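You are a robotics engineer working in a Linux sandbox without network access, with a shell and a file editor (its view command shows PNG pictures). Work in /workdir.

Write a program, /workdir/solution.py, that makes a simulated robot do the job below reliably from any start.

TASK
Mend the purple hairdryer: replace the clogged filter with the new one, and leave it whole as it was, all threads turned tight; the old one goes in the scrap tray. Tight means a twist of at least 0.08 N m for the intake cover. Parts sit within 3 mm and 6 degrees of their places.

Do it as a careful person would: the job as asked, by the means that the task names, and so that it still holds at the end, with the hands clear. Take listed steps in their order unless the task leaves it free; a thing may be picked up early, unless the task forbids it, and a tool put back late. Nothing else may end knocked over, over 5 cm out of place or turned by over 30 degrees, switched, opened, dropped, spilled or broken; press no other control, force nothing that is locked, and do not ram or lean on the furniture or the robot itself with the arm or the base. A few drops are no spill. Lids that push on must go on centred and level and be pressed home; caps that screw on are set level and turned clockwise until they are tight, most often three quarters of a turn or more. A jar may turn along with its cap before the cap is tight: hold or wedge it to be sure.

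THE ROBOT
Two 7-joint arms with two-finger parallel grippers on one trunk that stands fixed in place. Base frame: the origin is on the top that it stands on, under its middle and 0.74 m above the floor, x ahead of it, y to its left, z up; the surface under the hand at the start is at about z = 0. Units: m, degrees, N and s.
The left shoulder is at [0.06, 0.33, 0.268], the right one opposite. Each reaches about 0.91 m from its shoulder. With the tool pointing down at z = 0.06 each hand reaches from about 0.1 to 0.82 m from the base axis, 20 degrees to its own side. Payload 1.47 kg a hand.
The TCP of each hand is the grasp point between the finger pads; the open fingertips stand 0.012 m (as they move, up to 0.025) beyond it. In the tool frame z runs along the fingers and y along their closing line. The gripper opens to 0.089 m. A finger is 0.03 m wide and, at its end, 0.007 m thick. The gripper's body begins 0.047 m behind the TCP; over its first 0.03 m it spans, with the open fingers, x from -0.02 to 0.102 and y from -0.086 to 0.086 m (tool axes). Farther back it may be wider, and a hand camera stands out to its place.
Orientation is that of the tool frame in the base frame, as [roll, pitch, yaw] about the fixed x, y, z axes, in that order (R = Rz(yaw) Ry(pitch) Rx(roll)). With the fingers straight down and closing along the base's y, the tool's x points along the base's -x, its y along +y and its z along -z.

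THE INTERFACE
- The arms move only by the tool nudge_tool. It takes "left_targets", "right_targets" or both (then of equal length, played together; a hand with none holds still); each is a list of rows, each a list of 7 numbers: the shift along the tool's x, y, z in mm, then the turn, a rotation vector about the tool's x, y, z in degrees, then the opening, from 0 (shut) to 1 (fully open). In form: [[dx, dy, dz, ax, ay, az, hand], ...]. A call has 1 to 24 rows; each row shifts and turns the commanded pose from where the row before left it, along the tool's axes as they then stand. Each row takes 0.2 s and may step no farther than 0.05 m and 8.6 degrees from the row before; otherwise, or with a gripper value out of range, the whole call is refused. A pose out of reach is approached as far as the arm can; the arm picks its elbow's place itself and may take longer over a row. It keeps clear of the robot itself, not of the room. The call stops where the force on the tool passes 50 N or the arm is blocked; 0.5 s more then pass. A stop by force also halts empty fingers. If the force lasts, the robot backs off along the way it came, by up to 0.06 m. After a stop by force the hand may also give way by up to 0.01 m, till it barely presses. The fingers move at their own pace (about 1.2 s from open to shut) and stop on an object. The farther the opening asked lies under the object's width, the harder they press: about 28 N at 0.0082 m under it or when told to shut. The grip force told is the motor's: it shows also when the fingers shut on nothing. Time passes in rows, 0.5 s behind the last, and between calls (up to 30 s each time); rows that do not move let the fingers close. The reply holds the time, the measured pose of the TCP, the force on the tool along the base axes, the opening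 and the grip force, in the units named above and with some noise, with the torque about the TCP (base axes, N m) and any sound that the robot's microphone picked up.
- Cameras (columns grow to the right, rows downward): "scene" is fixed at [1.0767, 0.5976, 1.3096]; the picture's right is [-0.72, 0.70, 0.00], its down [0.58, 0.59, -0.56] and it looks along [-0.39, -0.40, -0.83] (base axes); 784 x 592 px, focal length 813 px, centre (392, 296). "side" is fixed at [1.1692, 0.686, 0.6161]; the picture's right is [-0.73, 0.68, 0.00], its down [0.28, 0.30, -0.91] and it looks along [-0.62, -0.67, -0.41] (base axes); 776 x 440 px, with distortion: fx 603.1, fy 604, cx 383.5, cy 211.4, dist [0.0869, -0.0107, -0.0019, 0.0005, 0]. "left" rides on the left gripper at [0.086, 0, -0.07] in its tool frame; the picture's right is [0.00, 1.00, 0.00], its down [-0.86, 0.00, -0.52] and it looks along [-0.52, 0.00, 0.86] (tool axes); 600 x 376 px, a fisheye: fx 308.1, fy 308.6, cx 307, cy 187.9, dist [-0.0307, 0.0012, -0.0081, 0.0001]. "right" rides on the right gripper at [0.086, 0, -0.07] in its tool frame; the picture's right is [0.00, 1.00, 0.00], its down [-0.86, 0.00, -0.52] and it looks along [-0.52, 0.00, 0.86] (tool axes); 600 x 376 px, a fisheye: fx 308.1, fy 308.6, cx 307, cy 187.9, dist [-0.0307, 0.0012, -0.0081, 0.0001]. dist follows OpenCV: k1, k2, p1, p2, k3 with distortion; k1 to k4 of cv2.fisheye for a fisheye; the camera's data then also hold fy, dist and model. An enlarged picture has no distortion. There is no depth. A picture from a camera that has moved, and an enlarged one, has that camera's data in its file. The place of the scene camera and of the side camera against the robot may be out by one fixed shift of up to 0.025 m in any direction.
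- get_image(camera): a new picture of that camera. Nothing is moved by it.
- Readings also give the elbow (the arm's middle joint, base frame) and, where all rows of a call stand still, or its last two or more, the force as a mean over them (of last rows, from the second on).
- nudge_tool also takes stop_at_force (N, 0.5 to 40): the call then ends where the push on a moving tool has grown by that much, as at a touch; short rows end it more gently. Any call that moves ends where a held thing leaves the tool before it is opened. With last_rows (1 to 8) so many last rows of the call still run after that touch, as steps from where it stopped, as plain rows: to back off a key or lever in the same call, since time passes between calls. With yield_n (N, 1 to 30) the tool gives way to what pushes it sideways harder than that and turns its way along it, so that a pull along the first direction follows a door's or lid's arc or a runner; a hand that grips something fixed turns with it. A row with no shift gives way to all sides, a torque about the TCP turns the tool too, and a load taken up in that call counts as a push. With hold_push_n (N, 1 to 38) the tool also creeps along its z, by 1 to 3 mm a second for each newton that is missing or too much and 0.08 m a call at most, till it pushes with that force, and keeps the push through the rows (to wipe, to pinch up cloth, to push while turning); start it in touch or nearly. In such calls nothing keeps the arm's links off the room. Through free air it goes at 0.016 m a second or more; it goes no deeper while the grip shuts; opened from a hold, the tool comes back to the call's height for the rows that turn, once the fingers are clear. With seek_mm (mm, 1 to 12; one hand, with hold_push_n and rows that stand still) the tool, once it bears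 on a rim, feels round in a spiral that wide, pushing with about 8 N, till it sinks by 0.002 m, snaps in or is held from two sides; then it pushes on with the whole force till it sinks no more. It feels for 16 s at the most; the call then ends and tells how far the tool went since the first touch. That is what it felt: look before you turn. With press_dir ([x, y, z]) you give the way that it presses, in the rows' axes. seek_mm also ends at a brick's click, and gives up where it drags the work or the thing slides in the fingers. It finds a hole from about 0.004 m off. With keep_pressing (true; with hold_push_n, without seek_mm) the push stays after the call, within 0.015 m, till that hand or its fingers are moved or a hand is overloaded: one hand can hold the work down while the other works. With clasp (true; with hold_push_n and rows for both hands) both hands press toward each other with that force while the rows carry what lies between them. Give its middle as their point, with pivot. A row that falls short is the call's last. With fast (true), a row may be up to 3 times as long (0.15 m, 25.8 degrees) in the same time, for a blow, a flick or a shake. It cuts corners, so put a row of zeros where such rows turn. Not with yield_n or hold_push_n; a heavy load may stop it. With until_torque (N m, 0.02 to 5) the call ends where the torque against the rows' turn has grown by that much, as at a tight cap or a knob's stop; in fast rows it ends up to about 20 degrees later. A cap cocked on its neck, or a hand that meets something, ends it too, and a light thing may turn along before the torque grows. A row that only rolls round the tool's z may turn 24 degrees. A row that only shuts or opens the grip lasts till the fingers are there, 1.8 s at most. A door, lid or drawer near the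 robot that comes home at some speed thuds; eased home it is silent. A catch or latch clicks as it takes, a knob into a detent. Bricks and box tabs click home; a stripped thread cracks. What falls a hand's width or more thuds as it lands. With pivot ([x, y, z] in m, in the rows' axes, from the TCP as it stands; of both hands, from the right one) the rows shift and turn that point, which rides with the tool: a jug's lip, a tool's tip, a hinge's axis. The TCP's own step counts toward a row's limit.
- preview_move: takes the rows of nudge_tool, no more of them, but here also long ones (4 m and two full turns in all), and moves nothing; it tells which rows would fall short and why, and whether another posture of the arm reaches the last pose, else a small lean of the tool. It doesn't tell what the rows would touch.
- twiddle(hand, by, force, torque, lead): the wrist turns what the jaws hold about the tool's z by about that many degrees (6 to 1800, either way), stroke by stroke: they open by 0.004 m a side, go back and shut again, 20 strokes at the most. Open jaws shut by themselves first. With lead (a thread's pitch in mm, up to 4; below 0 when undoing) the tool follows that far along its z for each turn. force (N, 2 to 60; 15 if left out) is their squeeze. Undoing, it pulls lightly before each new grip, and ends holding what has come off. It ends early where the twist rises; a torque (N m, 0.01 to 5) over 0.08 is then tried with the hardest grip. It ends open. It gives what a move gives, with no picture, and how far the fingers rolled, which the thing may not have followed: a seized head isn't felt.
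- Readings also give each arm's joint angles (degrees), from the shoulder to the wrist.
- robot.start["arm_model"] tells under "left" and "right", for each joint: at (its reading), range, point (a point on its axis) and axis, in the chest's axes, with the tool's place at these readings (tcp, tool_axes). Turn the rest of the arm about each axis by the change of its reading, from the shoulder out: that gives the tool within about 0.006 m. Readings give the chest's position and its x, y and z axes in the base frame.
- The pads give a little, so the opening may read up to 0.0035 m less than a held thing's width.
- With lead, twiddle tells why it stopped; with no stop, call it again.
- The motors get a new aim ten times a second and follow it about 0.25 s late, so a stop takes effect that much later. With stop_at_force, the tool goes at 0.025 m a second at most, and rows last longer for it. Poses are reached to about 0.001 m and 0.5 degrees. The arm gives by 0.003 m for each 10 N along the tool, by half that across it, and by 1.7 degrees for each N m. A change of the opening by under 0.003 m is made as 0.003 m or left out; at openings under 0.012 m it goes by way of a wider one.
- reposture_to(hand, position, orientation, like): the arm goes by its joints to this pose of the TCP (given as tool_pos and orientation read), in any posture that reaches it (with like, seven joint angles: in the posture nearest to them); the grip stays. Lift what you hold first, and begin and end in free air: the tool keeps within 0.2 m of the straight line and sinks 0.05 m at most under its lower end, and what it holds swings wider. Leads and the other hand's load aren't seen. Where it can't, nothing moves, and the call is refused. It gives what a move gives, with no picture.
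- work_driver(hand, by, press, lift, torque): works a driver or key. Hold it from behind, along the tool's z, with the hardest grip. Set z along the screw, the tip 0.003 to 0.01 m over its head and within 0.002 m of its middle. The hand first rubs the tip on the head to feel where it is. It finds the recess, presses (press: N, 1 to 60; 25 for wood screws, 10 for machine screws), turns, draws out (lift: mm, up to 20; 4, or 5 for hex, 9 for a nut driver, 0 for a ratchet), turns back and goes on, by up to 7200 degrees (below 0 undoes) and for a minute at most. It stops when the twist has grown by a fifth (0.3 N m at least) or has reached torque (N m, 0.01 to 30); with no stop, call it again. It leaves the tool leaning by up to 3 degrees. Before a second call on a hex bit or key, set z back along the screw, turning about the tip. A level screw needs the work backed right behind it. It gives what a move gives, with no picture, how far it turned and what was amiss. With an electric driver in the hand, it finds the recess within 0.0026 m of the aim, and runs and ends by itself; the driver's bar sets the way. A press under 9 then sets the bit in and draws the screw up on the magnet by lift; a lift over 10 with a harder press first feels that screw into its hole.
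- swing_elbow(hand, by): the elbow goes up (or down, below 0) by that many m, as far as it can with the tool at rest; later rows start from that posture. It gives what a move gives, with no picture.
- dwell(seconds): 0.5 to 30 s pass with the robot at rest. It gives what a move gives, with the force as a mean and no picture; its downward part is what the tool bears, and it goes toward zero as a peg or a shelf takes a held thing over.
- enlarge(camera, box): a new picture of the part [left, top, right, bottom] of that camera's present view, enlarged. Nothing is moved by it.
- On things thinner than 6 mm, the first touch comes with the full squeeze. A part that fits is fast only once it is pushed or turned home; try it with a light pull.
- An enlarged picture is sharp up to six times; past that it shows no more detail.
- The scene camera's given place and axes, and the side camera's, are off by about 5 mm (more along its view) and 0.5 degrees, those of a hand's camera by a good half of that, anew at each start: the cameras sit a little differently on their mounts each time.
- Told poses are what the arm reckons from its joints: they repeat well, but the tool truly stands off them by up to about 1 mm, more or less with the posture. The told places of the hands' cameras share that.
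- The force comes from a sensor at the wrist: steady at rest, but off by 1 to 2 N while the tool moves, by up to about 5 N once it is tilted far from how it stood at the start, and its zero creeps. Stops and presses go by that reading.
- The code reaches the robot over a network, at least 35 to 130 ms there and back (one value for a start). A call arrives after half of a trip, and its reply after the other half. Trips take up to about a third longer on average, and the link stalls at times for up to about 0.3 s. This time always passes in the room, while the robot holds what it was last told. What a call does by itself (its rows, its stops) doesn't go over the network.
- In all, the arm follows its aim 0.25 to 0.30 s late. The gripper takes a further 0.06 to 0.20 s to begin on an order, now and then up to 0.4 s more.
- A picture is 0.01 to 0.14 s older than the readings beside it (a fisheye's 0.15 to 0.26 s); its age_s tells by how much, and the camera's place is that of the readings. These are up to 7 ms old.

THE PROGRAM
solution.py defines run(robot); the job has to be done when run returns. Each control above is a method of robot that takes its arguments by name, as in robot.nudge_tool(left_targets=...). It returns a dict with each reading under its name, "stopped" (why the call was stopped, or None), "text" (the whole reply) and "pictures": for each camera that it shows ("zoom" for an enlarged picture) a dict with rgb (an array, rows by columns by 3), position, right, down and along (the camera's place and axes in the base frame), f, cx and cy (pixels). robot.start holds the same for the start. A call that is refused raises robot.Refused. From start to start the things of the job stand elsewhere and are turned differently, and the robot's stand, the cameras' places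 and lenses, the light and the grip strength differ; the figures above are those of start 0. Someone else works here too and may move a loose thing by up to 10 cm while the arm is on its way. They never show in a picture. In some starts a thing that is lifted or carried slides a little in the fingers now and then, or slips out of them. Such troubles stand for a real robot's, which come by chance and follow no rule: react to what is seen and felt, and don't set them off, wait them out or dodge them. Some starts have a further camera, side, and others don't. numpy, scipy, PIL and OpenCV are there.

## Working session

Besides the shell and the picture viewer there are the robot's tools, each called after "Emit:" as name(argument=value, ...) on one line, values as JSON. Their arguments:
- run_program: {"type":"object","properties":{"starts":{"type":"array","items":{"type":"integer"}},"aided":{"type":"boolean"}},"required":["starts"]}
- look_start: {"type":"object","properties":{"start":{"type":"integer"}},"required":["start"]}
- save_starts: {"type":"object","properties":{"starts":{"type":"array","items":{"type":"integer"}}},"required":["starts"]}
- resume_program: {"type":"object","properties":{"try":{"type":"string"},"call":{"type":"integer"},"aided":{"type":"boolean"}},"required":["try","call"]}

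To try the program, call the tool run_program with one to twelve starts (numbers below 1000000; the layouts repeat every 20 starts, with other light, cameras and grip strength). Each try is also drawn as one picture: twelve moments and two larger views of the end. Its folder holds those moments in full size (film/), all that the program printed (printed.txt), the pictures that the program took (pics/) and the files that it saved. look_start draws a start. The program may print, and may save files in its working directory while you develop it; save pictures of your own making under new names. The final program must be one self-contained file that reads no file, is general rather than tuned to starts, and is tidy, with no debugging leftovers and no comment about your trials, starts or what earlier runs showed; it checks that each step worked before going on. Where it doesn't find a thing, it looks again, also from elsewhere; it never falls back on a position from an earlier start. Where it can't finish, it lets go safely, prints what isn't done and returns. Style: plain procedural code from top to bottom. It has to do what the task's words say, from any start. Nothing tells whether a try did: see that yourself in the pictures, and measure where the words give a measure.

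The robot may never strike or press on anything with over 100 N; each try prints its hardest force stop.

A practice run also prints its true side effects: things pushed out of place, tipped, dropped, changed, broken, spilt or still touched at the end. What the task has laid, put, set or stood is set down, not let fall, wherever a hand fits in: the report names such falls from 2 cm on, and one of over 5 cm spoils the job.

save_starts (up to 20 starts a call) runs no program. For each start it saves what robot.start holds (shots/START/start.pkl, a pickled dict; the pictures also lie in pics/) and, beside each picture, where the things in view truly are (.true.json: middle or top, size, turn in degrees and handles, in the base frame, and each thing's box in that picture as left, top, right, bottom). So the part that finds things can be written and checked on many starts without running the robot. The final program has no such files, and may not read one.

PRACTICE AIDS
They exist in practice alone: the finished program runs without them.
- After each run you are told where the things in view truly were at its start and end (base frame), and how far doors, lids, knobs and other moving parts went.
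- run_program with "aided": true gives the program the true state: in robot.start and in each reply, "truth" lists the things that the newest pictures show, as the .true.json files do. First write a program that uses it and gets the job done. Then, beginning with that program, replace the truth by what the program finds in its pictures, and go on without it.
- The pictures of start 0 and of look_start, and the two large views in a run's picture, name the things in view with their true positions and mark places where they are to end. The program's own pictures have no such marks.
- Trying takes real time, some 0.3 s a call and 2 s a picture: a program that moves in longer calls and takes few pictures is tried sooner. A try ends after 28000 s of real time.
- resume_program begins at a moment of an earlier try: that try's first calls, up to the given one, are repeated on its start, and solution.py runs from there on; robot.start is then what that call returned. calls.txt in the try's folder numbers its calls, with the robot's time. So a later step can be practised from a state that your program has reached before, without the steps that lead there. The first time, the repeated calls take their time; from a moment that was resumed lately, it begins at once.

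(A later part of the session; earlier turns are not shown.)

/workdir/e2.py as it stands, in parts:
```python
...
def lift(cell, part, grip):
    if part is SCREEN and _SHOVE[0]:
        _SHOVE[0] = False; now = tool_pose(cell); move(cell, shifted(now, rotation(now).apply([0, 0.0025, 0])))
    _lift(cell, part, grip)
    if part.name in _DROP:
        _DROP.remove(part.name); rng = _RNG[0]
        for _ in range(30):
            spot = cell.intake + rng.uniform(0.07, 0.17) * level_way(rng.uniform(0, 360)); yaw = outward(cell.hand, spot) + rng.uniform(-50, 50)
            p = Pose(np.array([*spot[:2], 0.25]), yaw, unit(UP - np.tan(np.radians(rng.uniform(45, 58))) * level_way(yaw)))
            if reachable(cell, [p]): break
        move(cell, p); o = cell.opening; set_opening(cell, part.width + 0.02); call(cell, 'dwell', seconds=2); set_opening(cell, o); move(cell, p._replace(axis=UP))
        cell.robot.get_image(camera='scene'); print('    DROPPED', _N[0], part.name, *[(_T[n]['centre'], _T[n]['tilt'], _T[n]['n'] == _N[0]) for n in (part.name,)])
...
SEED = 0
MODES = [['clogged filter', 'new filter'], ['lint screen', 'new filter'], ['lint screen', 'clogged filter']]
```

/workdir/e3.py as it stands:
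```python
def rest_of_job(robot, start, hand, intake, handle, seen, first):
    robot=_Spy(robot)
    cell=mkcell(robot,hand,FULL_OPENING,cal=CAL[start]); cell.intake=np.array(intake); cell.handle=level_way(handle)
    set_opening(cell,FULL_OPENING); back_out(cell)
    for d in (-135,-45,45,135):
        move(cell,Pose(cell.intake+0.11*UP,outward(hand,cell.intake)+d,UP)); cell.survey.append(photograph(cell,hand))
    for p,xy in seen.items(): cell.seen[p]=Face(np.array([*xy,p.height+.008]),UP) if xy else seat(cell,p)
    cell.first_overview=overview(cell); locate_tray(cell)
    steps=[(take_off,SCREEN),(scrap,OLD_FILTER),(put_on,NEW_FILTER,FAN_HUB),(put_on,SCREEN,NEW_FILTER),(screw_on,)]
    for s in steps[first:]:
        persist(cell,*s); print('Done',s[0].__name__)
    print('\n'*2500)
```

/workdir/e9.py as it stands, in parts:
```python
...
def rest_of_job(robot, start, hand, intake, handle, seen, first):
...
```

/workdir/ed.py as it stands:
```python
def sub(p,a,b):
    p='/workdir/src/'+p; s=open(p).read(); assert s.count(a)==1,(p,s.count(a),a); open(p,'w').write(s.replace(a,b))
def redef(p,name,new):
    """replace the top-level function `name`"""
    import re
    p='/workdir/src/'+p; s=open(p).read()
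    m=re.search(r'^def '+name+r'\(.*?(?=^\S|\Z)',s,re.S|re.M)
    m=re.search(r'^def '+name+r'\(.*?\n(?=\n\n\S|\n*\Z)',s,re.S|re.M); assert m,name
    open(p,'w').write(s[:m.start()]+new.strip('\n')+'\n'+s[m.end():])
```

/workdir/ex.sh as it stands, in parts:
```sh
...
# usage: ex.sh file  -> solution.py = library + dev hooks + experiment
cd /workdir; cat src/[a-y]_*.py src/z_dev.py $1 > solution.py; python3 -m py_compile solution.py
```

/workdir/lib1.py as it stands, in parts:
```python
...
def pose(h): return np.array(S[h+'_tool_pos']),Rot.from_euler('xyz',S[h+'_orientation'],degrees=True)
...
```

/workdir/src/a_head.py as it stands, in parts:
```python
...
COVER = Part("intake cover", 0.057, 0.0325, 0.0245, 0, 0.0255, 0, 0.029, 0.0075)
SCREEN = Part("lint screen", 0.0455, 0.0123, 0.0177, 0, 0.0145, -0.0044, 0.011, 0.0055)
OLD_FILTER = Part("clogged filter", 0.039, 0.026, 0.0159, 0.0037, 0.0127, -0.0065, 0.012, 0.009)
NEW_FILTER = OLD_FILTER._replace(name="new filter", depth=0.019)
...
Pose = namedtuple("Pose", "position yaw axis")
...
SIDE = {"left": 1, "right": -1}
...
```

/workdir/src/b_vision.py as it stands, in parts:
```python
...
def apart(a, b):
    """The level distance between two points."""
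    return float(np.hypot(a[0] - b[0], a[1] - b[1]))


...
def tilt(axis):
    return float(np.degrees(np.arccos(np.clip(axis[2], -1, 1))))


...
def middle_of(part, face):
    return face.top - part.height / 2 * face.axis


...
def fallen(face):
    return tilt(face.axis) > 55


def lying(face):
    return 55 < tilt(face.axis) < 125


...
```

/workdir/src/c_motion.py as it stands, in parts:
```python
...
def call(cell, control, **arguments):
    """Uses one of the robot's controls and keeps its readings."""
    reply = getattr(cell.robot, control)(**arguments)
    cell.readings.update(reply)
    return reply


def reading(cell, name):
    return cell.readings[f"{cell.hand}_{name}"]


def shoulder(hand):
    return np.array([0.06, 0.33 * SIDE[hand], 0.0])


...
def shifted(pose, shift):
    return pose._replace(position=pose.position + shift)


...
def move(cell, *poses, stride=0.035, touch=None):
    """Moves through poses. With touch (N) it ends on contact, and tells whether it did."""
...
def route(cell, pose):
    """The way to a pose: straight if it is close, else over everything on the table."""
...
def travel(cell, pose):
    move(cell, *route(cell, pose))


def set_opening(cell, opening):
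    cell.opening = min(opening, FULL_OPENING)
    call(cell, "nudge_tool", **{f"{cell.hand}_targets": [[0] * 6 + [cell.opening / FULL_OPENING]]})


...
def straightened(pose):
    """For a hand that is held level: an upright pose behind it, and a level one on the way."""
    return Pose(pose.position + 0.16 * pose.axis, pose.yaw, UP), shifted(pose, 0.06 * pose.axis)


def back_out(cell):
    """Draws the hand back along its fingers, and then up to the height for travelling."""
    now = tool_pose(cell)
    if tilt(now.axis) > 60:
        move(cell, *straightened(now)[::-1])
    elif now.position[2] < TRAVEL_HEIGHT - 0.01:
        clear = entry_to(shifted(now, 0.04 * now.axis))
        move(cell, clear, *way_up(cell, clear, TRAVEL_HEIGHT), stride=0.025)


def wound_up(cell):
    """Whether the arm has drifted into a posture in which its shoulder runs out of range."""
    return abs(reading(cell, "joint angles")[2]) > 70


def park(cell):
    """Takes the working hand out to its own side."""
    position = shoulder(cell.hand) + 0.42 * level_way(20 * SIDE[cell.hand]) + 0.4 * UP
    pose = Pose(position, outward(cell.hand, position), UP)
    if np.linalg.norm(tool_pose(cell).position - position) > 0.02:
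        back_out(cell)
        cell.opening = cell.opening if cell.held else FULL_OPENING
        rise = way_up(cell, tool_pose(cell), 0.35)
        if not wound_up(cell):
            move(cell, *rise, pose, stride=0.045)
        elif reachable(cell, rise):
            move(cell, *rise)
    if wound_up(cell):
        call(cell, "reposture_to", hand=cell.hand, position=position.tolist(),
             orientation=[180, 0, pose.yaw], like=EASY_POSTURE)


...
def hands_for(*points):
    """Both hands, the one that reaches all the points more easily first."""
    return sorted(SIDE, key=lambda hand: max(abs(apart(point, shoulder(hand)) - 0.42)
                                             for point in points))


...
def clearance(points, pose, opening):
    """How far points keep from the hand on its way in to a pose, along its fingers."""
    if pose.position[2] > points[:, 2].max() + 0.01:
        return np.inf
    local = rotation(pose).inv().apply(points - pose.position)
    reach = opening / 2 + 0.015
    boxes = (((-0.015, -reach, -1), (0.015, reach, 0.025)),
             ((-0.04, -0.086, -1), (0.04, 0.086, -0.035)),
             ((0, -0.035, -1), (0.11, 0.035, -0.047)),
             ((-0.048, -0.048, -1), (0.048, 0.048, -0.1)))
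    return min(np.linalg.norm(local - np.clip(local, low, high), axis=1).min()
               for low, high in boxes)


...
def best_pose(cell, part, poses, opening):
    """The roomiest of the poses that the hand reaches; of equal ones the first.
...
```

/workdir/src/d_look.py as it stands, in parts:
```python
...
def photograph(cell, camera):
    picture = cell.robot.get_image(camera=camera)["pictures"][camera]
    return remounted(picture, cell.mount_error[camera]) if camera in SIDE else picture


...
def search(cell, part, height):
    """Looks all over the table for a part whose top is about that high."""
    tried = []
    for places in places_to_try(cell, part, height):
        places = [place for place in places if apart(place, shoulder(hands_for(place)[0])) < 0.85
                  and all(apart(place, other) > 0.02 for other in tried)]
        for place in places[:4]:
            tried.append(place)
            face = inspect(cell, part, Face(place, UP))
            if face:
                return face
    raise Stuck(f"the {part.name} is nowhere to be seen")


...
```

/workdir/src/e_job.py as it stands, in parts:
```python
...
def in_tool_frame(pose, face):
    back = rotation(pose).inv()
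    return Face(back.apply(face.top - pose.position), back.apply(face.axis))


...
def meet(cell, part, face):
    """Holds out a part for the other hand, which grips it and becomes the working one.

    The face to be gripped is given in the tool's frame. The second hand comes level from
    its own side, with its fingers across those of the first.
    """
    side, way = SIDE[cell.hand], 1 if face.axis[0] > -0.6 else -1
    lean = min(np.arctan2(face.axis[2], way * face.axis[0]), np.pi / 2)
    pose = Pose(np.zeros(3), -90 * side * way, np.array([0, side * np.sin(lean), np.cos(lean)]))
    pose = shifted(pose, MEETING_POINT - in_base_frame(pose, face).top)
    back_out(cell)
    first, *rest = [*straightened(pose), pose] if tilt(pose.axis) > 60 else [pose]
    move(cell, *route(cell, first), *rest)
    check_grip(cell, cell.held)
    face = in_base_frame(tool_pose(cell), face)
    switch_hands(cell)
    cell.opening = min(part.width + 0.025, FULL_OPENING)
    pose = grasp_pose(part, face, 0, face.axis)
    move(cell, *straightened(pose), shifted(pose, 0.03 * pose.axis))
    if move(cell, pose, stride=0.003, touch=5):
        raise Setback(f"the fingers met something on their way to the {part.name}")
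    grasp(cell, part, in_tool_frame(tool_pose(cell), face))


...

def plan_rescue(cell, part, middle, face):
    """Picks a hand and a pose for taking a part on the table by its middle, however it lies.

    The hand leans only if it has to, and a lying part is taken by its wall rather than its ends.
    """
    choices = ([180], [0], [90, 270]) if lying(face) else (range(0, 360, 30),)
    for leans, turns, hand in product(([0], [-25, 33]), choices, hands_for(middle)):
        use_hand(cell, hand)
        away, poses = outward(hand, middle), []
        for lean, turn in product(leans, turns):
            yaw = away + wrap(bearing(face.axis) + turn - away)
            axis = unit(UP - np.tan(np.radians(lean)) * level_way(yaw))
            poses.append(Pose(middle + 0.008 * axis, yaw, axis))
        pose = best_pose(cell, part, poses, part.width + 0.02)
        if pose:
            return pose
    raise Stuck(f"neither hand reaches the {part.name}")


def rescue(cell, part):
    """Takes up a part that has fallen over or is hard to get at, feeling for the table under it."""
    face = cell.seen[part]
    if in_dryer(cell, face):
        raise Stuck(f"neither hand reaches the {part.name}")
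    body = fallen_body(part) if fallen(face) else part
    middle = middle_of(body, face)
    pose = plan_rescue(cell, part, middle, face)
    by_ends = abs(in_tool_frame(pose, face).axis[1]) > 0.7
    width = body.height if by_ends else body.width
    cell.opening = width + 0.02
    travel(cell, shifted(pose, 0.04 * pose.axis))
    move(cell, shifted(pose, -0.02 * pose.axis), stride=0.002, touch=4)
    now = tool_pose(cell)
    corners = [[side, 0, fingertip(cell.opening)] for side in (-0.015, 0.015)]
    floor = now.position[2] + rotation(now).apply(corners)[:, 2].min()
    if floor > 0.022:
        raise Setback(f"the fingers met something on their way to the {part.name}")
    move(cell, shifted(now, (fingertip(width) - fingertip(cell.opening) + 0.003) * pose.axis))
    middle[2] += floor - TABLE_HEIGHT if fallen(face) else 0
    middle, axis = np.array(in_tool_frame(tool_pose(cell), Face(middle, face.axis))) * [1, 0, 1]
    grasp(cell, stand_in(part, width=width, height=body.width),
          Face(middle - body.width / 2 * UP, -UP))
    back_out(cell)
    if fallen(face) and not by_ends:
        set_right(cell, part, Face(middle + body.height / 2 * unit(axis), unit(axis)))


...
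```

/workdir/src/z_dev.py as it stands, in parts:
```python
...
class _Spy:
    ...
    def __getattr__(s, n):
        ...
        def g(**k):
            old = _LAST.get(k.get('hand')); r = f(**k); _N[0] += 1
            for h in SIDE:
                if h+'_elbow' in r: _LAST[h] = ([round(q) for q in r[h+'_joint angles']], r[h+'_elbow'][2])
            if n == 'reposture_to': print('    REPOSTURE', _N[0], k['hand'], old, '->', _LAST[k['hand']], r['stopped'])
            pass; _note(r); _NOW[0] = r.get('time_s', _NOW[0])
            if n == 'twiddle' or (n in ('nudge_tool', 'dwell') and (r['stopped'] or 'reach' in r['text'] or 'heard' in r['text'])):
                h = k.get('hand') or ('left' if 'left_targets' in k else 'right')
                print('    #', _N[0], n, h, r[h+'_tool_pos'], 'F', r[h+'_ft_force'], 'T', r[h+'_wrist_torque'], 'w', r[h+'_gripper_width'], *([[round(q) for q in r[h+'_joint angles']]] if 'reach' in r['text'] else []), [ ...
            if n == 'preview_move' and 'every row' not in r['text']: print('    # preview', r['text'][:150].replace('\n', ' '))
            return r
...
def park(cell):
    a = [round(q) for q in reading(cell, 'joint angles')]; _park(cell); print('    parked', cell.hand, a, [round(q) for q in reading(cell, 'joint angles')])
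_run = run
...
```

```bash
cd /workdir && grep -E "OFF|Setback|leant" runs/044_start102/printed.txt | cut -c1-200
```

```text
OFF start right [84, -35, -10, 141, -6, 74, -69] [  57.  -457.   536.9]
OFF 0.36 upright right [62, -22, -34, 113, -12, 86, -58] [  53.1 -406.9  555.9]
OFF swung right [43, -19, -19, 114, -6, 85, -64] [  36.  -374.9  560.8]
OFF level right [72, -36, -64, 143, 72, 60, -124] [  59.1 -489.1  519. ]
OFF swung right [32, -15, -31, 142, 85, 84, -129] [  44.9 -370.9  562. ]
OFF there right [36, -13, -25, 141, 93, 78, -130] [  56.  -360.9  564.2]
OFF back right [18, -18, 2, 114, 0, 84, -70] [  21.1 -341.   562.9]
OFF 0.36 upright right [18, -18, 1, 114, 1, 84, -70] [  21.1 -342.   563.1]
OFF level right [31, -15, -31, 142, 84, 85, -129] [  47.9 -369.2  562.9]
OFF there right [36, -13, -25, 141, 93, 78, -130] [  55.8 -360.1  563.9]
OFF back right [18, -18, 2, 114, 0, 84, -70] [  20.9 -340.9  563.1]
OFF 0.44 upright right [18, -14, 2, 97, 0, 98, -70] [  39.  -335.1  565.2]
OFF swung right [18, -14, 2, 97, 0, 98, -70] [  38.  -335.   565.2]
OFF level right [27, -21, -25, 136, 84, 83, -117] [  13.9 -378.1  557.9]
OFF swung right [27, -21, -25, 136, 84, 83, -117] [  13.9 -378.1  557.9]
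OFF there right [31, -20, -18, 136, 91, 76, -118] [  25.  -370.1  561.2]
OFF back right [18, -14, 2, 97, 0, 98, -70] [  38.8 -334.9  565. ]
OFF 0.44 upright right [18, -14, 2, 97, 0, 98, -70] [  38.8 -334.9  565. ]
OFF level right [27, -22, -25, 137, 84, 83, -116] [  13.  -379.1  557.9]
OFF there right [31, -20, -18, 136, 91, 75, -118] [  23. -372.  560.]
OFF back right [20, -14, 0, 97, 0, 98, -70] [  38.9 -337.   565. ]
```

```bash
cd /workdir && cat > p1.py <<'E'
from ed import *
sub('c_motion.py','''def back_out(cell):''','''def raise_elbow(cell):
    call(cell, "swing_elbow", hand=cell.hand, by=0.3)


def come_level(cell, pose):
    """Brings the hand to a pose high over the table, keeping the elbow up as it turns level."""
    first, *rest = [*straightened(pose), pose] if tilt(pose.axis) > 60 else [pose]
    travel(cell, first)
    for step in rest:
        raise_elbow(cell)
        move(cell, step)


def back_out(cell):''')
sub('c_motion.py','''            move(cell, *rise, pose, stride=0.045)
''','''            move(cell, *rise, pose, stride=0.045)
            raise_elbow(cell)
''')
sub('e_job.py','''    first, *rest = [*straightened(pose), pose] if tilt(pose.axis) > 60 else [pose]
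    move(cell, *route(cell, first), *rest)
''','''    come_level(cell, pose)
''')
sub('e_job.py','''    move(cell, *straightened(pose), shifted(pose, 0.03 * pose.axis))
''','''    come_level(cell, shifted(pose, 0.03 * pose.axis))
''')
sub('z_dev.py',"if not l.startswith(('left',","if not l.startswith(('hardest', 'stops so', 'left',")
E
python3 p1.py && cat > e1.py <<'E'
def run(robot):
    rest_of_job(robot,17,'right',(0.5535,0.0645,0.1885),180,{COVER:(0.573,-0.068),SCREEN:(0.461,-0.116),OLD_FILTER:(0.39,0.04),NEW_FILTER:(0.694,0.079)},1)
E
cat e0.py e3.py e1.py > e9.py && ./ex.sh e9.py
```

```text
(no output)
```

Emit:
resume_program(try="runs/029_start17", call=210, aided=true)

```text
start 17: the program crashed; ended at 387 s after 36 calls; force stops 0; side effects: none; picture: runs/045_start17/film.png
truly, at the start (base frame, m): new filter middle [0.694, 0.079, 0.021], turned 180.0 degrees; intake cover middle [0.553, 0.064, 0.173], turned 180.0 degrees; scrap top [0.16, 0.165, 0.004], turned -157.0 degrees; purple hairdryer middle [0.492, 0.064, 0.093], turned 180.0 degrees; scrap tray middle [0.16, 0.165, 0.012], turned -157.0 degrees
truly, at the end (base frame, m): new filter middle [0.694, 0.079, 0.021], turned 180.0 degrees; lint screen middle [0.46, -0.116, 0.014], turned -118.0 degrees; intake cover middle [0.571, -0.069, 0.024], turned 95.0 degrees; clogged filter middle [0.385, 0.049, 0.028], turned 72.0 degrees; scrap top [0.16, 0.165, 0.004], turned -157.0 degrees
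.5659) None
    parked right [-30, -28, 95, 102, 28, 77, -111] [-9, -10, -10, 99, -2, 91, 2]
    parked left [38, -16, -47, 99, -12, 92, 11] [38, -16, -47, 99, -12, 92, 11]
    parked right [-9, -10, -10, 99, -2, 91, 2] [-9, -10, -10, 99, -2, 91, 2]
    parked left [38, -16, -47, 99, -12, 92, 11] [38, -16, -47, 99, -12, 92, 11]
    parked right [-9, -10, -10, 99, -2, 91, 2] [-9, -10, -10, 99, -2, 91, 2]
    parked left [38, -16, -47, 99, -12, 92, 11] [38, -16, -47, 99, -12, 92, 11]
    parked right [-9, -10, -10, 99, -2, 91, 2] [-9, -10, -10, 99, -2, 91, 2]
    parked left [38, -16, -47, 99, -12, 92, 11] [38, -16, -47, 99, -12, 92, 11]
    parked right [-9, -10, -10, 99, -2, 91, 2] [-9, -10, -10, 99, -2, 91, 2]
    parked left [38, -16, -47, 99, -12, 92, 11] [38, -16, -47, 99, -12, 92, 11]
    parked right [-9, -10, -10, 99, -2, 91, 2] [-9, -10, -10, 99, -2, 91, 2]
    parked left [38, -16, -47, 99, -12, 92, 11] [38, -16, -47, 99, -12, 92, 11]
Traceback (most recent call last):
  File "solution.py", line 1821, in run
    rest_of_job(robot,17,'right',(0.5535,0.0645,0.1885),180,{COVER:(0.573,-0.068),SCREEN:(0.461,-0.116),OLD_FILTER:(0.39,0.04),NEW_FILTER:(0.694,0.079)},1)
    ~~~~~~~~~~~^^^^^^^^^^^^^^^^^^^^^^^^^^^^^^^^^^^^^^^^^^^^^^^^^^^^^^^^^^^^^^^^^^^^^^^^^^^^^^^^^^^^^^^^^^^^^^^^^^^^^^^^^^^^^^^^^^^^^^^^^^^^^^^^^^^^^^^^^^^^
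  File "solution.py", line 1818, in rest_of_job
    persist(cell,*s); print('Done',s[0].__name__)
    ~~~~~~~^^^^^^^^^
  File "solution.py", line 1635, in persist
    if step(cell, *arguments):
       ~~~~^^^^^^^^^^^^^^^^^^
  File "solution.py", line 1517, in scrap
    check_upright(cell, part)
    ~~~~~~~~~~~~~^^^^^^^^^^^^
  File "solution.py", line 1470, in check_upright
    rescue(cell, part)
    ~~~~~~^^^^^^^^^^^^
  File "solution.py", line 1447, in rescue
    pose = plan_rescue(cell, part, middle, face)
  File "solution.py", line 1737, in plan_rescue
    out = _pr(cell, part, body, face); print('    RESCUE', _N[0], cell.hand, 'axis', in_tool_frame(out, face).axis, 'lean', round(tilt(out.axis)), 'yaw', round(out.yaw - outward(cell.hand, face.top))); return out
  File "solution.py", line 1437, in plan_rescue
    raise Stuck(f"neither hand reaches the {part.name}")
<run_path>.Stuck: neither hand reaches the clogged filter
```

```bash
cd /workdir && grep -v -E "settled|^$" runs/045_start17/printed.txt | head -40 | cut -c1-170
```

```text
    parked right [11, 45, 58, 55, -37, 95, -119] [-67, -13, 40, 99, 9, 91, -8]
    parked left [38, -16, -47, 99, -12, 92, 11] [38, -16, -47, 99, -12, 92, 11]
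    30 378s clogged filter None T [385, 49, 28] tilt 90 0.8s
    fallen? 30 clogged filter FALLEN [387.2  50.7  25.5] tilt 88 az -18 q 0.61 ([0.385, 0.049, 0.028], 90)
    REPOSTURE 36 right ([-34, -26, 94, 89, 26, 90, -109], 0.5288) -> ([-9, -10, -10, 99, -2, 91, 2], 0.5659) None
    parked right [-30, -28, 95, 102, 28, 77, -111] [-9, -10, -10, 99, -2, 91, 2]
    parked left [38, -16, -47, 99, -12, 92, 11] [38, -16, -47, 99, -12, 92, 11]
    parked right [-9, -10, -10, 99, -2, 91, 2] [-9, -10, -10, 99, -2, 91, 2]
    parked left [38, -16, -47, 99, -12, 92, 11] [38, -16, -47, 99, -12, 92, 11]
    parked right [-9, -10, -10, 99, -2, 91, 2] [-9, -10, -10, 99, -2, 91, 2]
    parked left [38, -16, -47, 99, -12, 92, 11] [38, -16, -47, 99, -12, 92, 11]
    parked right [-9, -10, -10, 99, -2, 91, 2] [-9, -10, -10, 99, -2, 91, 2]
    parked left [38, -16, -47, 99, -12, 92, 11] [38, -16, -47, 99, -12, 92, 11]
    parked right [-9, -10, -10, 99, -2, 91, 2] [-9, -10, -10, 99, -2, 91, 2]
    parked left [38, -16, -47, 99, -12, 92, 11] [38, -16, -47, 99, -12, 92, 11]
    parked right [-9, -10, -10, 99, -2, 91, 2] [-9, -10, -10, 99, -2, 91, 2]
    parked left [38, -16, -47, 99, -12, 92, 11] [38, -16, -47, 99, -12, 92, 11]
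Traceback (most recent call last):
  File "solution.py", line 1821, in run
    rest_of_job(robot,17,'right',(0.5535,0.0645,0.1885),180,{COVER:(0.573,-0.068),SCREEN:(0.461,-0.116),OLD_FILTER:(0.39,0.04),NEW_FILTER:(0.694,0.079)},1)
    ~~~~~~~~~~~^^^^^^^^^^^^^^^^^^^^^^^^^^^^^^^^^^^^^^^^^^^^^^^^^^^^^^^^^^^^^^^^^^^^^^^^^^^^^^^^^^^^^^^^^^^^^^^^^^^^^^^^^^^^^^^^^^^^^^^^^^^^^^^^^^^^^^^^^^^^
  File "solution.py", line 1818, in rest_of_job
    persist(cell,*s); print('Done',s[0].__name__)
    ~~~~~~~^^^^^^^^^
  File "solution.py", line 1635, in persist
    if step(cell, *arguments):
       ~~~~^^^^^^^^^^^^^^^^^^
  File "solution.py", line 1517, in scrap
    check_upright(cell, part)
    ~~~~~~~~~~~~~^^^^^^^^^^^^
  File "solution.py", line 1470, in check_upright
    rescue(cell, part)
    ~~~~~~^^^^^^^^^^^^
  File "solution.py", line 1447, in rescue
    pose = plan_rescue(cell, part, middle, face)
  File "solution.py", line 1737, in plan_rescue
```

```bash
cd /workdir && cat > p1.py <<'E'
from ed import *
sub('e_job.py','[-25, 33]','[-33, 33]')
sub('e_job.py','''    travel(cell, shifted(pose, 0.04 * pose.axis))
    move(cell, shifted(pose, -0.02''','''    travel(cell, shifted(pose, 0.1 * pose.axis))
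    move(cell, shifted(pose, -0.02''')
sub('c_motion.py','((-0.048, -0.048, -1), (0.048, 0.048, -0.1))','((-0.044, -0.044, -1), (0.044, 0.044, -0.1))')
E
python3 p1.py && ./ex.sh e9.py
```

```text
(no output)
```

Emit:
resume_program(try="runs/029_start17", call=210, aided=true)

```text
start 17: the program crashed; ended at 576 s after 153 calls; force stops 0; side effects: none; picture: runs/046_start17/film.png
truly, at the start (base frame, m): new filter middle [0.694, 0.079, 0.021], turned 180.0 degrees; intake cover middle [0.553, 0.064, 0.173], turned 180.0 degrees; scrap top [0.16, 0.165, 0.004], turned -157.0 degrees; purple hairdryer middle [0.492, 0.064, 0.093], turned 180.0 degrees; scrap tray middle [0.16, 0.165, 0.012], turned -157.0 degrees
truly, at the end (base frame, m): new filter middle [0.694, 0.079, 0.021], turned 180.0 degrees; lint screen middle [0.46, -0.116, 0.014], turned -118.0 degrees; intake cover middle [0.571, -0.069, 0.024], turned 95.0 degrees; clogged filter middle [0.442, 0.031, 0.038], turned 89.0 degrees; scrap top [0.16, 0.165, 0.004], turned -157.0 degrees
truly, parts that move: pink mailer front wall turns from 90 (shut) to 0 (open) degrees: 0 at the start, 0 to 0 on the way, 0 at the end; pink mailer left front ear turns from 90 (shut) to 0 (open) degrees: -0 at the start, -0 to -0 on the way, -0 at the end; pink mailer right front ear turns from 90 (shut) to 0 (open) degrees: -0 at the start, -0 to -0 on the way, -0 at the end
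t 90 0.9s
    fallen? 148 clogged filter FALLEN [442.4  33.3  25.5] tilt 90 az -1 q 0.66 ([0.442, 0.031, 0.038], 90)
    parked left [42, -48, 12, 148, 9, 80, 80] [23, -12, -37, 99, -7, 91, 7]
    parked right [18, -12, -33, 99, -6, 91, 6] [18, -12, -33, 99, -6, 91, 6]
    parked left [23, -12, -37, 99, -7, 91, 7] [23, -12, -37, 99, -7, 91, 7]
    parked right [18, -12, -33, 99, -6, 91, 6] [18, -12, -33, 99, -6, 91, 6]
    parked left [23, -12, -37, 99, -7, 91, 7] [23, -12, -37, 99, -7, 91, 7]
    parked right [18, -12, -33, 99, -6, 91, 6] [18, -12, -33, 99, -6, 91, 6]
    parked left [23, -12, -37, 99, -7, 91, 7] [23, -12, -37, 99, -7, 91, 7]
    parked right [18, -12, -33, 99, -6, 91, 6] [18, -12, -33, 99, -6, 91, 6]
    parked left [23, -12, -37, 99, -7, 91, 7] [23, -12, -37, 99, -7, 91, 7]
    parked right [18, -12, -33, 99, -6, 91, 6] [18, -12, -33, 99, -6, 91, 6]
    parked left [23, -12, -37, 99, -7, 91, 7] [23, -12, -37, 99, -7, 91, 7]
Traceback (most recent call last):
  File "solution.py", line 1821, in run
    rest_of_job(robot,17,'right',(0.5535,0.0645,0.1885),180,{COVER:(0.573,-0.068),SCREEN:(0.461,-0.116),OLD_FILTER:(0.39,0.04),NEW_FILTER:(0.694,0.079)},1)
    ~~~~~~~~~~~^^^^^^^^^^^^^^^^^^^^^^^^^^^^^^^^^^^^^^^^^^^^^^^^^^^^^^^^^^^^^^^^^^^^^^^^^^^^^^^^^^^^^^^^^^^^^^^^^^^^^^^^^^^^^^^^^^^^^^^^^^^^^^^^^^^^^^^^^^^^
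  File "solution.py", line 1818, in rest_of_job
    persist(cell,*s); print('Done',s[0].__name__)
    ~~~~~~~^^^^^^^^^
  File "solution.py", line 1635, in persist
    if step(cell, *arguments):
       ~~~~^^^^^^^^^^^^^^^^^^
  File "solution.py", line 1517, in scrap
    check_upright(cell, part)
    ~~~~~~~~~~~~~^^^^^^^^^^^^
  File "solution.py", line 1470, in check_upright
    rescue(cell, part)
    ~~~~~~^^^^^^^^^^^^
  File "solution.py", line 1447, in rescue
    pose = plan_rescue(cell, part, middle, face)
  File "solution.py", line 1737, in plan_rescue
    out = _pr(cell, part, body, face); print('    RESCUE', _N[0], cell.hand, 'axis', in_tool_frame(out, face).axis, 'lean', round(tilt(out.axis)), 'yaw', round(out.yaw - outward(cell.hand, face.top))); return out
  File "solution.py", line 1437, in plan_rescue
    raise Stuck(f"neither hand reaches the {part.name}")
<run_path>.Stuck: neither hand reaches the clogged filter
```

```bash
cd /workdir && grep -v -E "settled|parked|^$" runs/046_start17/printed.txt | head -24 | cut -c1-170
```

```text
    30 379s clogged filter None T [385, 49, 28] tilt 90 0.8s
    fallen? 30 clogged filter FALLEN [386.   51.8  25.5] tilt 91 az 161 q 0.70 ([0.385, 0.049, 0.028], 90)
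    REPOSTURE 36 right ([-36, -44, 79, 87, 44, 99, 60], 0.4849) -> ([-9, -10, -10, 99, -2, 91, 1], 0.5659) None
    RESCUE 37 left axis [ 0.8 -0.  -0.5] lean 33 yaw -157
    # 42 nudge_tool left [0.3797, 0.054, 0.0342] F [0.0, 0.3, 0.9] T [0.01, 0.04, 0.01] w 0.0588 ['TOUCH']
    grasped 44 left 0.0387 [0.3, -0.2, 0.3]
    # 45 nudge_tool left [0.3042, 0.0798, 0.2711] F [0.1, -0.2, 0.1] T [0.05, 0.02, 0.01] w 0.0333 ['heard: thud', 'stopped in row 14 (left hand): the held thing left the
  trying again: the left hand was stopped: stopped in row 14 (left hand): the held thing left the tool; the commanded pose is now the measured one
    49 421s clogged filter None T [442, 31, 38] tilt 90 0.7s
    fallen? 49 clogged filter None ([0.442, 0.031, 0.038], 90)
    53 430s clogged filter None T [442, 31, 38] tilt 90 0.8s
    fallen? 53 clogged filter None ([0.442, 0.031, 0.038], 90)
    CHANGES 59 [[392.0, 52.0], [84.0, -240.0], [848.0, -12.0], [852.0, 32.0], [20.0, -404.0], [28.0, -352.0], [-12.0, -260.0], [-48.0, -408.0]]
    62 441s clogged filter None T [442, 31, 38] tilt 90 0.8s
    fallen? 62 clogged filter None ([0.442, 0.031, 0.038], 90)
    65 446s clogged filter None T [442, 31, 38] tilt 90 0.8s
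    fallen? 65 clogged filter None ([0.442, 0.031, 0.038], 90)
    # preview left hand would fall short: row 4 (row 4: the arm would meet the other arm; short by 0.112 m and 13.0 degrees; no clear posture reaches the last pose 
    # preview left hand would fall short: row 4 (row 4: the arm would meet the other arm; short by 0.124 m and 5.0 degrees; no clear posture reaches the last pose f
    # preview left hand would fall short: row 5 (row 5: the arm would meet the other arm; short by 0.116 m and 25.0 degrees; no clear posture reaches the last pose 
    # preview left hand would fall short: row 4 (row 4: the arm would meet the other arm; short by 0.094 m and 6.0 degrees; no clear posture reaches the last pose f
    # preview left hand would fall short: row 5 (row 5: the arm would meet the other arm; short by 0.138 m and 45.0 degrees; no clear posture reaches the last pose 
    # preview left hand would fall short: row 4 (row 4: the arm would meet the other arm; short by 0.087 m and 15.0 degrees; no clear posture reaches the last pose 
    # preview left hand would fall short: row 6 (row 6: the arm would meet the other arm; short by 0.086 m and 37.0 degrees; no clear posture reaches the last pose 
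```

```bash
cd /workdir && cat > p1.py <<'E'
from ed import *
sub('c_motion.py','''    reach = opening / 2 + 0.015
''','''    reach, knuckles = opening / 2 + 0.015, max(opening / 2 + 0.042, 0.06)
''')
sub('c_motion.py','((-0.04, -0.086, -1), (0.04, 0.086, -0.035))','((-0.04, -knuckles, -1), (0.04, knuckles, -0.035))')
sub('e_job.py','''    choices = ([180], [0], [90, 270]) if lying(face) else (range(0, 360, 30),)
''','''    choices = [range(0, 360, 30)]
    if lying(face):
        choices = [180], [0], [90, 270], [160, 200, -20, 20], [70, 110, 250, 290]
''')
sub('e_job.py','''        pose = best_pose(cell, part, poses, part.width + 0.02)
''','''        pose = best_pose(cell, part, poses, width_between(body, face, poses[0]) + 0.02)
''')
sub('e_job.py','''def plan_rescue(cell, part, middle, face):''','''def width_between(body, face, pose):
    """How wide a body is between the fingers: they take a lying one by its wall or its ends."""
    return body.height if abs(in_tool_frame(pose, face).axis[1]) > 0.7 else body.width


def plan_rescue(cell, part, body, face):''')
sub('e_job.py','''    choices = [range(0, 360, 30)]
''','''    middle, choices = middle_of(body, face), [range(0, 360, 30)]
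''')
sub('e_job.py','''    middle = middle_of(body, face)
    pose = plan_rescue(cell, part, middle, face)
    by_ends = abs(in_tool_frame(pose, face).axis[1]) > 0.7
    width = body.height if by_ends else body.width
''','''    pose = plan_rescue(cell, part, body, face)
    middle, width = middle_of(body, face), width_between(body, face, pose)
''')
sub('e_job.py','if fallen(face) and not by_ends:','if fallen(face) and width == body.width:')
sub('d_look.py','''        places = [place for place in places if apart(place, shoulder(hands_for(place)[0])) < 0.85
                  and''','''        places = [place for place in places
                  if 0.16 < min(apart(place, shoulder(hand)) for hand in SIDE) < 0.85
                  and''')
sub('z_dev.py',"print('    parked', cell.hand, a, [round(q) for q in reading(cell, 'joint angles')])","b = [round(q) for q in reading(cell, 'joint angles')]; a != b and print('    parked', cell.hand, a, b)")
E
python3 p1.py && cat > e1.py <<'E'
def run(robot):
    rest_of_job(robot,17,'left',(0.5535,0.0645,0.1885),180,{COVER:(0.573,-0.068),SCREEN:(0.461,-0.116),OLD_FILTER:(0.44,0.03),NEW_FILTER:(0.694,0.079)},1)
E
sed -i "s/^    steps=\[/    steps=[/; s/^        persist(cell,\*s); print('Done',s\[0\].__name__)/        try: persist(cell,*s); print('Done',s[0].__name__)\n        except Stuck as e: print('Stopped',e); break/" e3.py; cat e0.py e3.py e1.py > e9.py && ./ex.sh e9.py
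```

```text
(no output)
```

Emit:
resume_program(try="runs/046_start17", call=257, aided=true)

```text
start 17: the program ran to its end; ended at 560 s after 226 calls; force stops 0; side effects: dr worn was dropped, not set down; picture: runs/047_start17/film.png
truly, at the start (base frame, m): new filter middle [0.694, 0.079, 0.021], turned 180.0 degrees; intake cover middle [0.553, 0.064, 0.173], turned 180.0 degrees; scrap top [0.16, 0.165, 0.004], turned -157.0 degrees; purple hairdryer middle [0.492, 0.064, 0.093], turned 180.0 degrees; scrap tray middle [0.16, 0.165, 0.012], turned -157.0 degrees
truly, at the end (base frame, m): new filter middle [0.694, 0.079, 0.021], turned 180.0 degrees; lint screen middle [0.46, -0.116, 0.014], turned -118.0 degrees; intake cover middle [0.572, -0.069, 0.024], turned 95.0 degrees; clogged filter middle [0.555, -0.106, 0.028], turned -21.0 degrees; scrap top [0.16, 0.165, 0.004], turned -157.0 degrees; purple hairdryer middle [0.492, 0.064, 0.093], turned -180.0 degrees; dryer holder middle [0.509, 0.064, 0.07], turned 180.0 degrees
truly, parts that move: pink mailer front wall turns from 90 (shut) to 0 (open) degrees: 0 at the start, 0 to 0 on the way, 0 at the end; pink mailer left front ear turns from 90 (shut) to 0 (open) degrees: -0 at the start, -0 to -0 on the way, -0 at the end; pink mailer right front ear turns from 90 (shut) to 0 (open) degrees: -0 at the start, -0 to -0 on the way, -0 at the end
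```

```bash
cd /workdir && grep -v -E "settled|parked|preview|^$" runs/047_start17/printed.txt | head -24 | cut -c1-170
```

```text
    REPOSTURE 17 left ([167, -28, -120, 73, -24, 92, 149], 0.515) -> ([-8, -10, -11, 99, -2, 91, 1], 0.5661) None
    30 451s clogged filter None T [555, -106, 28] tilt 90 0.7s
    fallen? 30 clogged filter None ([0.555, -0.106, 0.028], 90)
    34 460s clogged filter None T [555, -106, 28] tilt 90 0.7s
    fallen? 34 clogged filter None ([0.555, -0.106, 0.028], 90)
    CHANGES 41 [[80.0, -240.0], [36.0, 336.0], [-60.0, 464.0], [-60.0, -156.0], [16.0, 24.0], [860.0, -28.0], [860.0, 36.0], [-24.0, 372.0]]
    45 477s clogged filter None T [555, -106, 28] tilt 90 0.7s
    fallen? 45 clogged filter None ([0.555, -0.106, 0.028], 90)
    49 484s clogged filter None T [555, -106, 28] tilt 90 0.8s
    fallen? 49 clogged filter None ([0.555, -0.106, 0.028], 90)
    65 492s clogged filter None T [555, -106, 28] tilt 90 0.8s
    fallen? 65 clogged filter None ([0.555, -0.106, 0.028], 90)
    77 506s clogged filter None T [555, -106, 28] tilt 90 0.8s
    fallen? 77 clogged filter None ([0.555, -0.106, 0.028], 90)
    81 515s clogged filter None T [555, -106, 28] tilt 90 0.9s
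    fallen? 81 clogged filter None ([0.555, -0.106, 0.028], 90)
    87 518s clogged filter None T [555, -106, 28] tilt 90 0.8s
    fallen? 87 clogged filter None ([0.555, -0.106, 0.028], 90)
    90 524s clogged filter None T [555, -106, 28] tilt 90 0.7s
    fallen? 90 clogged filter None ([0.555, -0.106, 0.028], 90)
    # 91 nudge_tool left [0.544, 0.279, 0.3751] F [0.5, 0.0, 0.4] T [0.01, 0.08, 0.0] w 0.0889 [-175, -96, 0, 90, -175, 174, 8] []
  trying again: the left hand fell short of its aim
    # 100 nudge_tool left [0.5445, 0.2787, 0.3748] F [0.5, 0.0, 0.4] T [0.01, 0.08, 0.0] w 0.0889 [-175, -96, 0, 90, -175, 174, 8] []
  trying again: the left hand fell short of its aim
```

```bash
cd /workdir && cat > p1.py <<'E'
from ed import *
sub('d_look.py','''        places = [place for place in places
                  if 0.16 <''','''        places = [place for place in places if place[0] > 0.06
                  and 0.16 <''')
redef('c_motion.py','wound_up','''
def wound_up(cell):
    """Whether the arm has drifted into a posture in which its joints run out of range."""
    return any(np.abs(reading(cell, "joint angles"))[[0, 2, 4]] > [125, 70, 125])
''')
s=open('/workdir/e2.py').read()
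a=s.index("        for _ in range(30):"); b=s.index("        cell.robot.get_image")
s=s[:a]+'''        side = SIDE[cell.hand]; p = Pose(np.array([rng.uniform(0.36, 0.52), rng.uniform(-0.12, 0.12), 0.3]), -90 * side, np.array([0., side, 0]))
        come_level(cell, p); o = cell.opening; set_opening(cell, part.width + 0.02); call(cell, 'dwell', seconds=3); set_opening(cell, o); back_out(cell)
'''+s[b:]
s=s.replace("MODES = [['clogged filter', 'new filter'], ['lint screen', 'new filter'], ['lint screen', 'clogged filter']]","MODES = [['clogged filter', 'new filter'], ['lint screen', 'new filter'], ['intake cover', 'clogged filter']]")
open('/workdir/e2.py','w').write(s)
E
python3 p1.py && ./ex.sh e2.py && cat > sm2.sh <<'E'
#!/bin/bash
for d in "$@"; do echo "== $d done $(grep -c ^Done $d/printed.txt)"; grep -E "REPOSTURE|MODE|DROPPED|RESCUE|HANDOVER|CHANGES|FALLEN|trying|Stopped|while|Error|PULL |leant" $d/printed.txt | sed -E 's/\[[-0-9., ]*\] F.* w [0-9.]+//; s/\.0([],])/\1/g' | cut -c1-${W:-125} | uniq -c | cut -c6- | head -${H:-18}; done
E
chmod +x sm2.sh
```

```text
(no output)
```

Emit:
run_program(starts=[120,121,122,123,124,125,126,127], aided=true)

```text
start 120: the program ran to its end; ended at 1185 s after 617 calls; force stops 0; side effects: none; picture: runs/048_start120/film.png
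truly, at the start (base frame, m): new filter middle [0.694, 0.079, 0.021], turned 180.0 degrees; intake cover middle [0.553, 0.064, 0.173], turned 180.0 degrees; scrap top [0.149, 0.096, 0.004], turned 154.0 degrees; purple hairdryer middle [0.491, 0.064, 0.093], turned 180.0 degrees
truly, at the end (base frame, m): new filter middle [0.694, 0.079, 0.021], turned 180.0 degrees; lint screen middle [0.552, 0.064, 0.178], turned -180.0 degrees; intake cover middle [0.541, -0.066, 0.037], turned -151.0 degrees; clogged filter middle [0.552, 0.064, 0.169], turned -180.0 degrees; scrap top [0.149, 0.096, 0.004], turned 154.0 degrees

start 121: the program ran to its end; ended at 722 s after 455 calls; force stops 0; side effects: none; picture: runs/048_start121/film.png
truly, at the start (base frame, m): new filter middle [0.694, 0.079, 0.021], turned 180.0 degrees; intake cover middle [0.553, 0.064, 0.173], turned 180.0 degrees; scrap top [0.179, 0.1, 0.004], turned 171.0 degrees; purple hairdryer middle [0.491, 0.064, 0.093], turned 180.0 degrees; scrap tray middle [0.179, 0.1, 0.012], turned 171.0 degrees; dryer holder middle [0.509, 0.064, 0.07], turned -180.0 degrees; dryer service board middle [0.584, -0.031, 0.004], turned -180.0 degrees
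truly, at the end (base frame, m): new filter middle [0.553, 0.065, 0.169], turned 19.0 degrees; lint screen middle [0.553, 0.065, 0.178], turned 75.0 degrees; intake cover middle [0.552, 0.065, 0.173], turned 149.0 degrees; clogged filter middle [0.18, 0.103, 0.017], turned 91.0 degrees; scrap top [0.179, 0.1, 0.004], turned 171.0 degrees

start 122: the program ran to its end; ended at 640 s after 480 calls; force stops 0; side effects: dr filter on the floor; picture: runs/048_start122/film.png
truly, at the start (base frame, m): new filter middle [0.476, -0.223, 0.021], turned 135.0 degrees; intake cover middle [0.366, -0.133, 0.173], turned 135.0 degrees; scrap top [0.076, 0.161, 0.004], turned 139.0 degrees; purple hairdryer middle [0.322, -0.09, 0.093], turned 135.0 degrees; dryer holder middle [0.335, -0.102, 0.07], turned 135.0 degrees; dryer service board middle [0.321, -0.223, 0.004], turned 135.0 degrees; dryer leaflet middle [0.29, -0.572, 0.133], turned 135.0 degrees
truly, at the end (base frame, m): lint screen middle [0.494, -0.289, 0.014], turned 114.0 degrees; intake cover middle [0.365, -0.286, 0.024], turned -5.0 degrees; clogged filter middle [0.073, 0.164, 0.017], turned 85.0 degrees; scrap top [0.076, 0.161, 0.004], turned 139.0 degrees; dryer leaflet middle [0.29, -0.572, 0.133], turned 135.0 degrees

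start 123: the program ran to its end; ended at 727 s after 535 calls; force stops 0; side effects: none; picture: runs/048_start123/film.png
truly, at the start (base frame, m): new filter middle [0.694, 0.079, 0.021], turned 180.0 degrees; intake cover middle [0.553, 0.064, 0.173], turned 180.0 degrees; scrap top [0.153, 0.135, 0.004], turned -149.0 degrees; purple hairdryer middle [0.491, 0.064, 0.093], turned 180.0 degrees; dryer holder middle [0.509, 0.064, 0.07], turned -180.0 degrees; dryer service board middle [0.584, -0.031, 0.004], turned -180.0 degrees; scrap tray middle [0.153, 0.135, 0.012], turned -149.0 degrees
truly, at the end (base frame, m): new filter middle [0.553, 0.065, 0.169], turned -128.0 degrees; lint screen middle [0.227, 0.174, 0.006], turned 139.0 degrees; intake cover middle [0.446, -0.076, 0.024], turned -33.0 degrees; clogged filter middle [0.156, 0.142, 0.017], turned 101.0 degrees; scrap top [0.154, 0.143, 0.004], turned -148.0 degrees

start 124: the program ran to its end; ended at 735 s after 469 calls; force stops 0; side effects: none; picture: runs/048_start124/film.png
truly, at the start (base frame, m): new filter middle [0.511, -0.187, 0.021], turned 135.0 degrees; intake cover middle [0.401, -0.098, 0.173], turned 135.0 degrees; scrap top [0.087, 0.121, 0.004], turned 118.0 degrees; purple hairdryer middle [0.358, -0.055, 0.093], turned 135.0 degrees; dryer service board middle [0.356, -0.187, 0.004], turned 135.0 degrees; dryer leaflet middle [0.326, -0.537, 0.133], turned 135.0 degrees; dryer holder middle [0.37, -0.067, 0.07], turned 135.0 degrees
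truly, at the end (base frame, m): new filter middle [0.401, -0.097, 0.169], turned -157.0 degrees; lint screen middle [0.401, -0.097, 0.178], turned -97.0 degrees; intake cover middle [0.401, -0.098, 0.173], turned -176.0 degrees; clogged filter middle [0.088, 0.12, 0.017], turned 157.0 degrees; scrap top [0.087, 0.121, 0.004], turned 118.0 degrees; dryer leaflet middle [0.326, -0.537, 0.133], turned 135.0 degrees

start 125: the program ran to its end; ended at 931 s after 561 calls; force stops 0; side effects: dr filter on the floor; picture: runs/048_start125/film.png
truly, at the start (base frame, m): new filter middle [0.694, 0.079, 0.021], turned 180.0 degrees; intake cover middle [0.553, 0.064, 0.173], turned 180.0 degrees; scrap top [0.158, 0.095, 0.004], turned 144.0 degrees; purple hairdryer middle [0.492, 0.064, 0.093], turned 180.0 degrees; dryer holder middle [0.509, 0.064, 0.07], turned 180.0 degrees; scrap tray middle [0.158, 0.095, 0.012], turned 144.0 degrees; dryer service board middle [0.584, -0.031, 0.004], turned 180.0 degrees
truly, at the end (base frame, m): new filter middle [0.512, -0.815, -0.705], turned -93.0 degrees; lint screen middle [0.337, -0.012, 0.014], turned 52.0 degrees; intake cover middle [0.445, -0.068, 0.024], turned -46.0 degrees; clogged filter middle [0.157, 0.095, 0.017], turned 147.0 degrees; scrap top [0.158, 0.095, 0.004], turned 144.0 degrees

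start 126: the program ran to its end; ended at 519 s after 330 calls; force stops 0; side effects: none; picture: runs/048_start126/film.png
truly, at the start (base frame, m): new filter middle [0.547, -0.223, 0.021], turned 135.0 degrees; intake cover middle [0.436, -0.133, 0.173], turned 135.0 degrees; scrap top [0.099, 0.122, 0.004], turned 162.0 degrees; purple hairdryer middle [0.393, -0.09, 0.093], turned 135.0 degrees; dryer holder middle [0.405, -0.102, 0.07], turned 135.0 degrees; dryer service board middle [0.391, -0.223, 0.004], turned 135.0 degrees; scrap tray middle [0.099, 0.122, 0.012], turned 162.0 degrees
truly, at the end (base frame, m): new filter middle [0.47, 0.089, 0.02], turned -108.0 degrees; lint screen middle [0.538, 0.011, 0.006], turned 61.0 degrees; intake cover middle [0.356, -0.249, 0.024], turned -60.0 degrees; clogged filter middle [0.099, 0.121, 0.017], turned -137.0 degrees; scrap top [0.099, 0.122, 0.004], turned 162.0 degrees; dryer leaflet middle [0.396, -0.609, 0.133], turned 135.0 degrees

start 127: the program ran to its end; ended at 508 s after 305 calls; force stops 0; side effects: dr filter on the floor; picture: runs/048_start127/film.png
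truly, at the start (base frame, m): new filter middle [0.511, -0.258, 0.021], turned 135.0 degrees; intake cover middle [0.401, -0.169, 0.173], turned 135.0 degrees; scrap top [0.161, 0.142, 0.004], turned 157.0 degrees; purple hairdryer middle [0.358, -0.125, 0.093], turned 135.0 degrees; dryer service board middle [0.356, -0.258, 0.004], turned 135.0 degrees; dryer holder middle [0.37, -0.138, 0.07], turned 135.0 degrees; dryer leaflet middle [0.32, -0.613, 0.133], turned 135.0 degrees
truly, at the end (base frame, m): new filter middle [0.334, 0.42, -0.72], turned 35.0 degrees; lint screen middle [0.245, -0.23, 0.014], turned -120.0 degrees; intake cover middle [0.373, -0.317, 0.024], turned -46.0 degrees; clogged filter middle [0.16, 0.14, 0.017], turned 180.0 degrees; scrap top [0.161, 0.142, 0.004], turned 157.0 degrees; dryer leaflet middle [0.32, -0.613, 0.133], turned 135.0 degrees; purple hairdryer middle [0.357, -0.126, 0.093], turned 136.0 degrees
```

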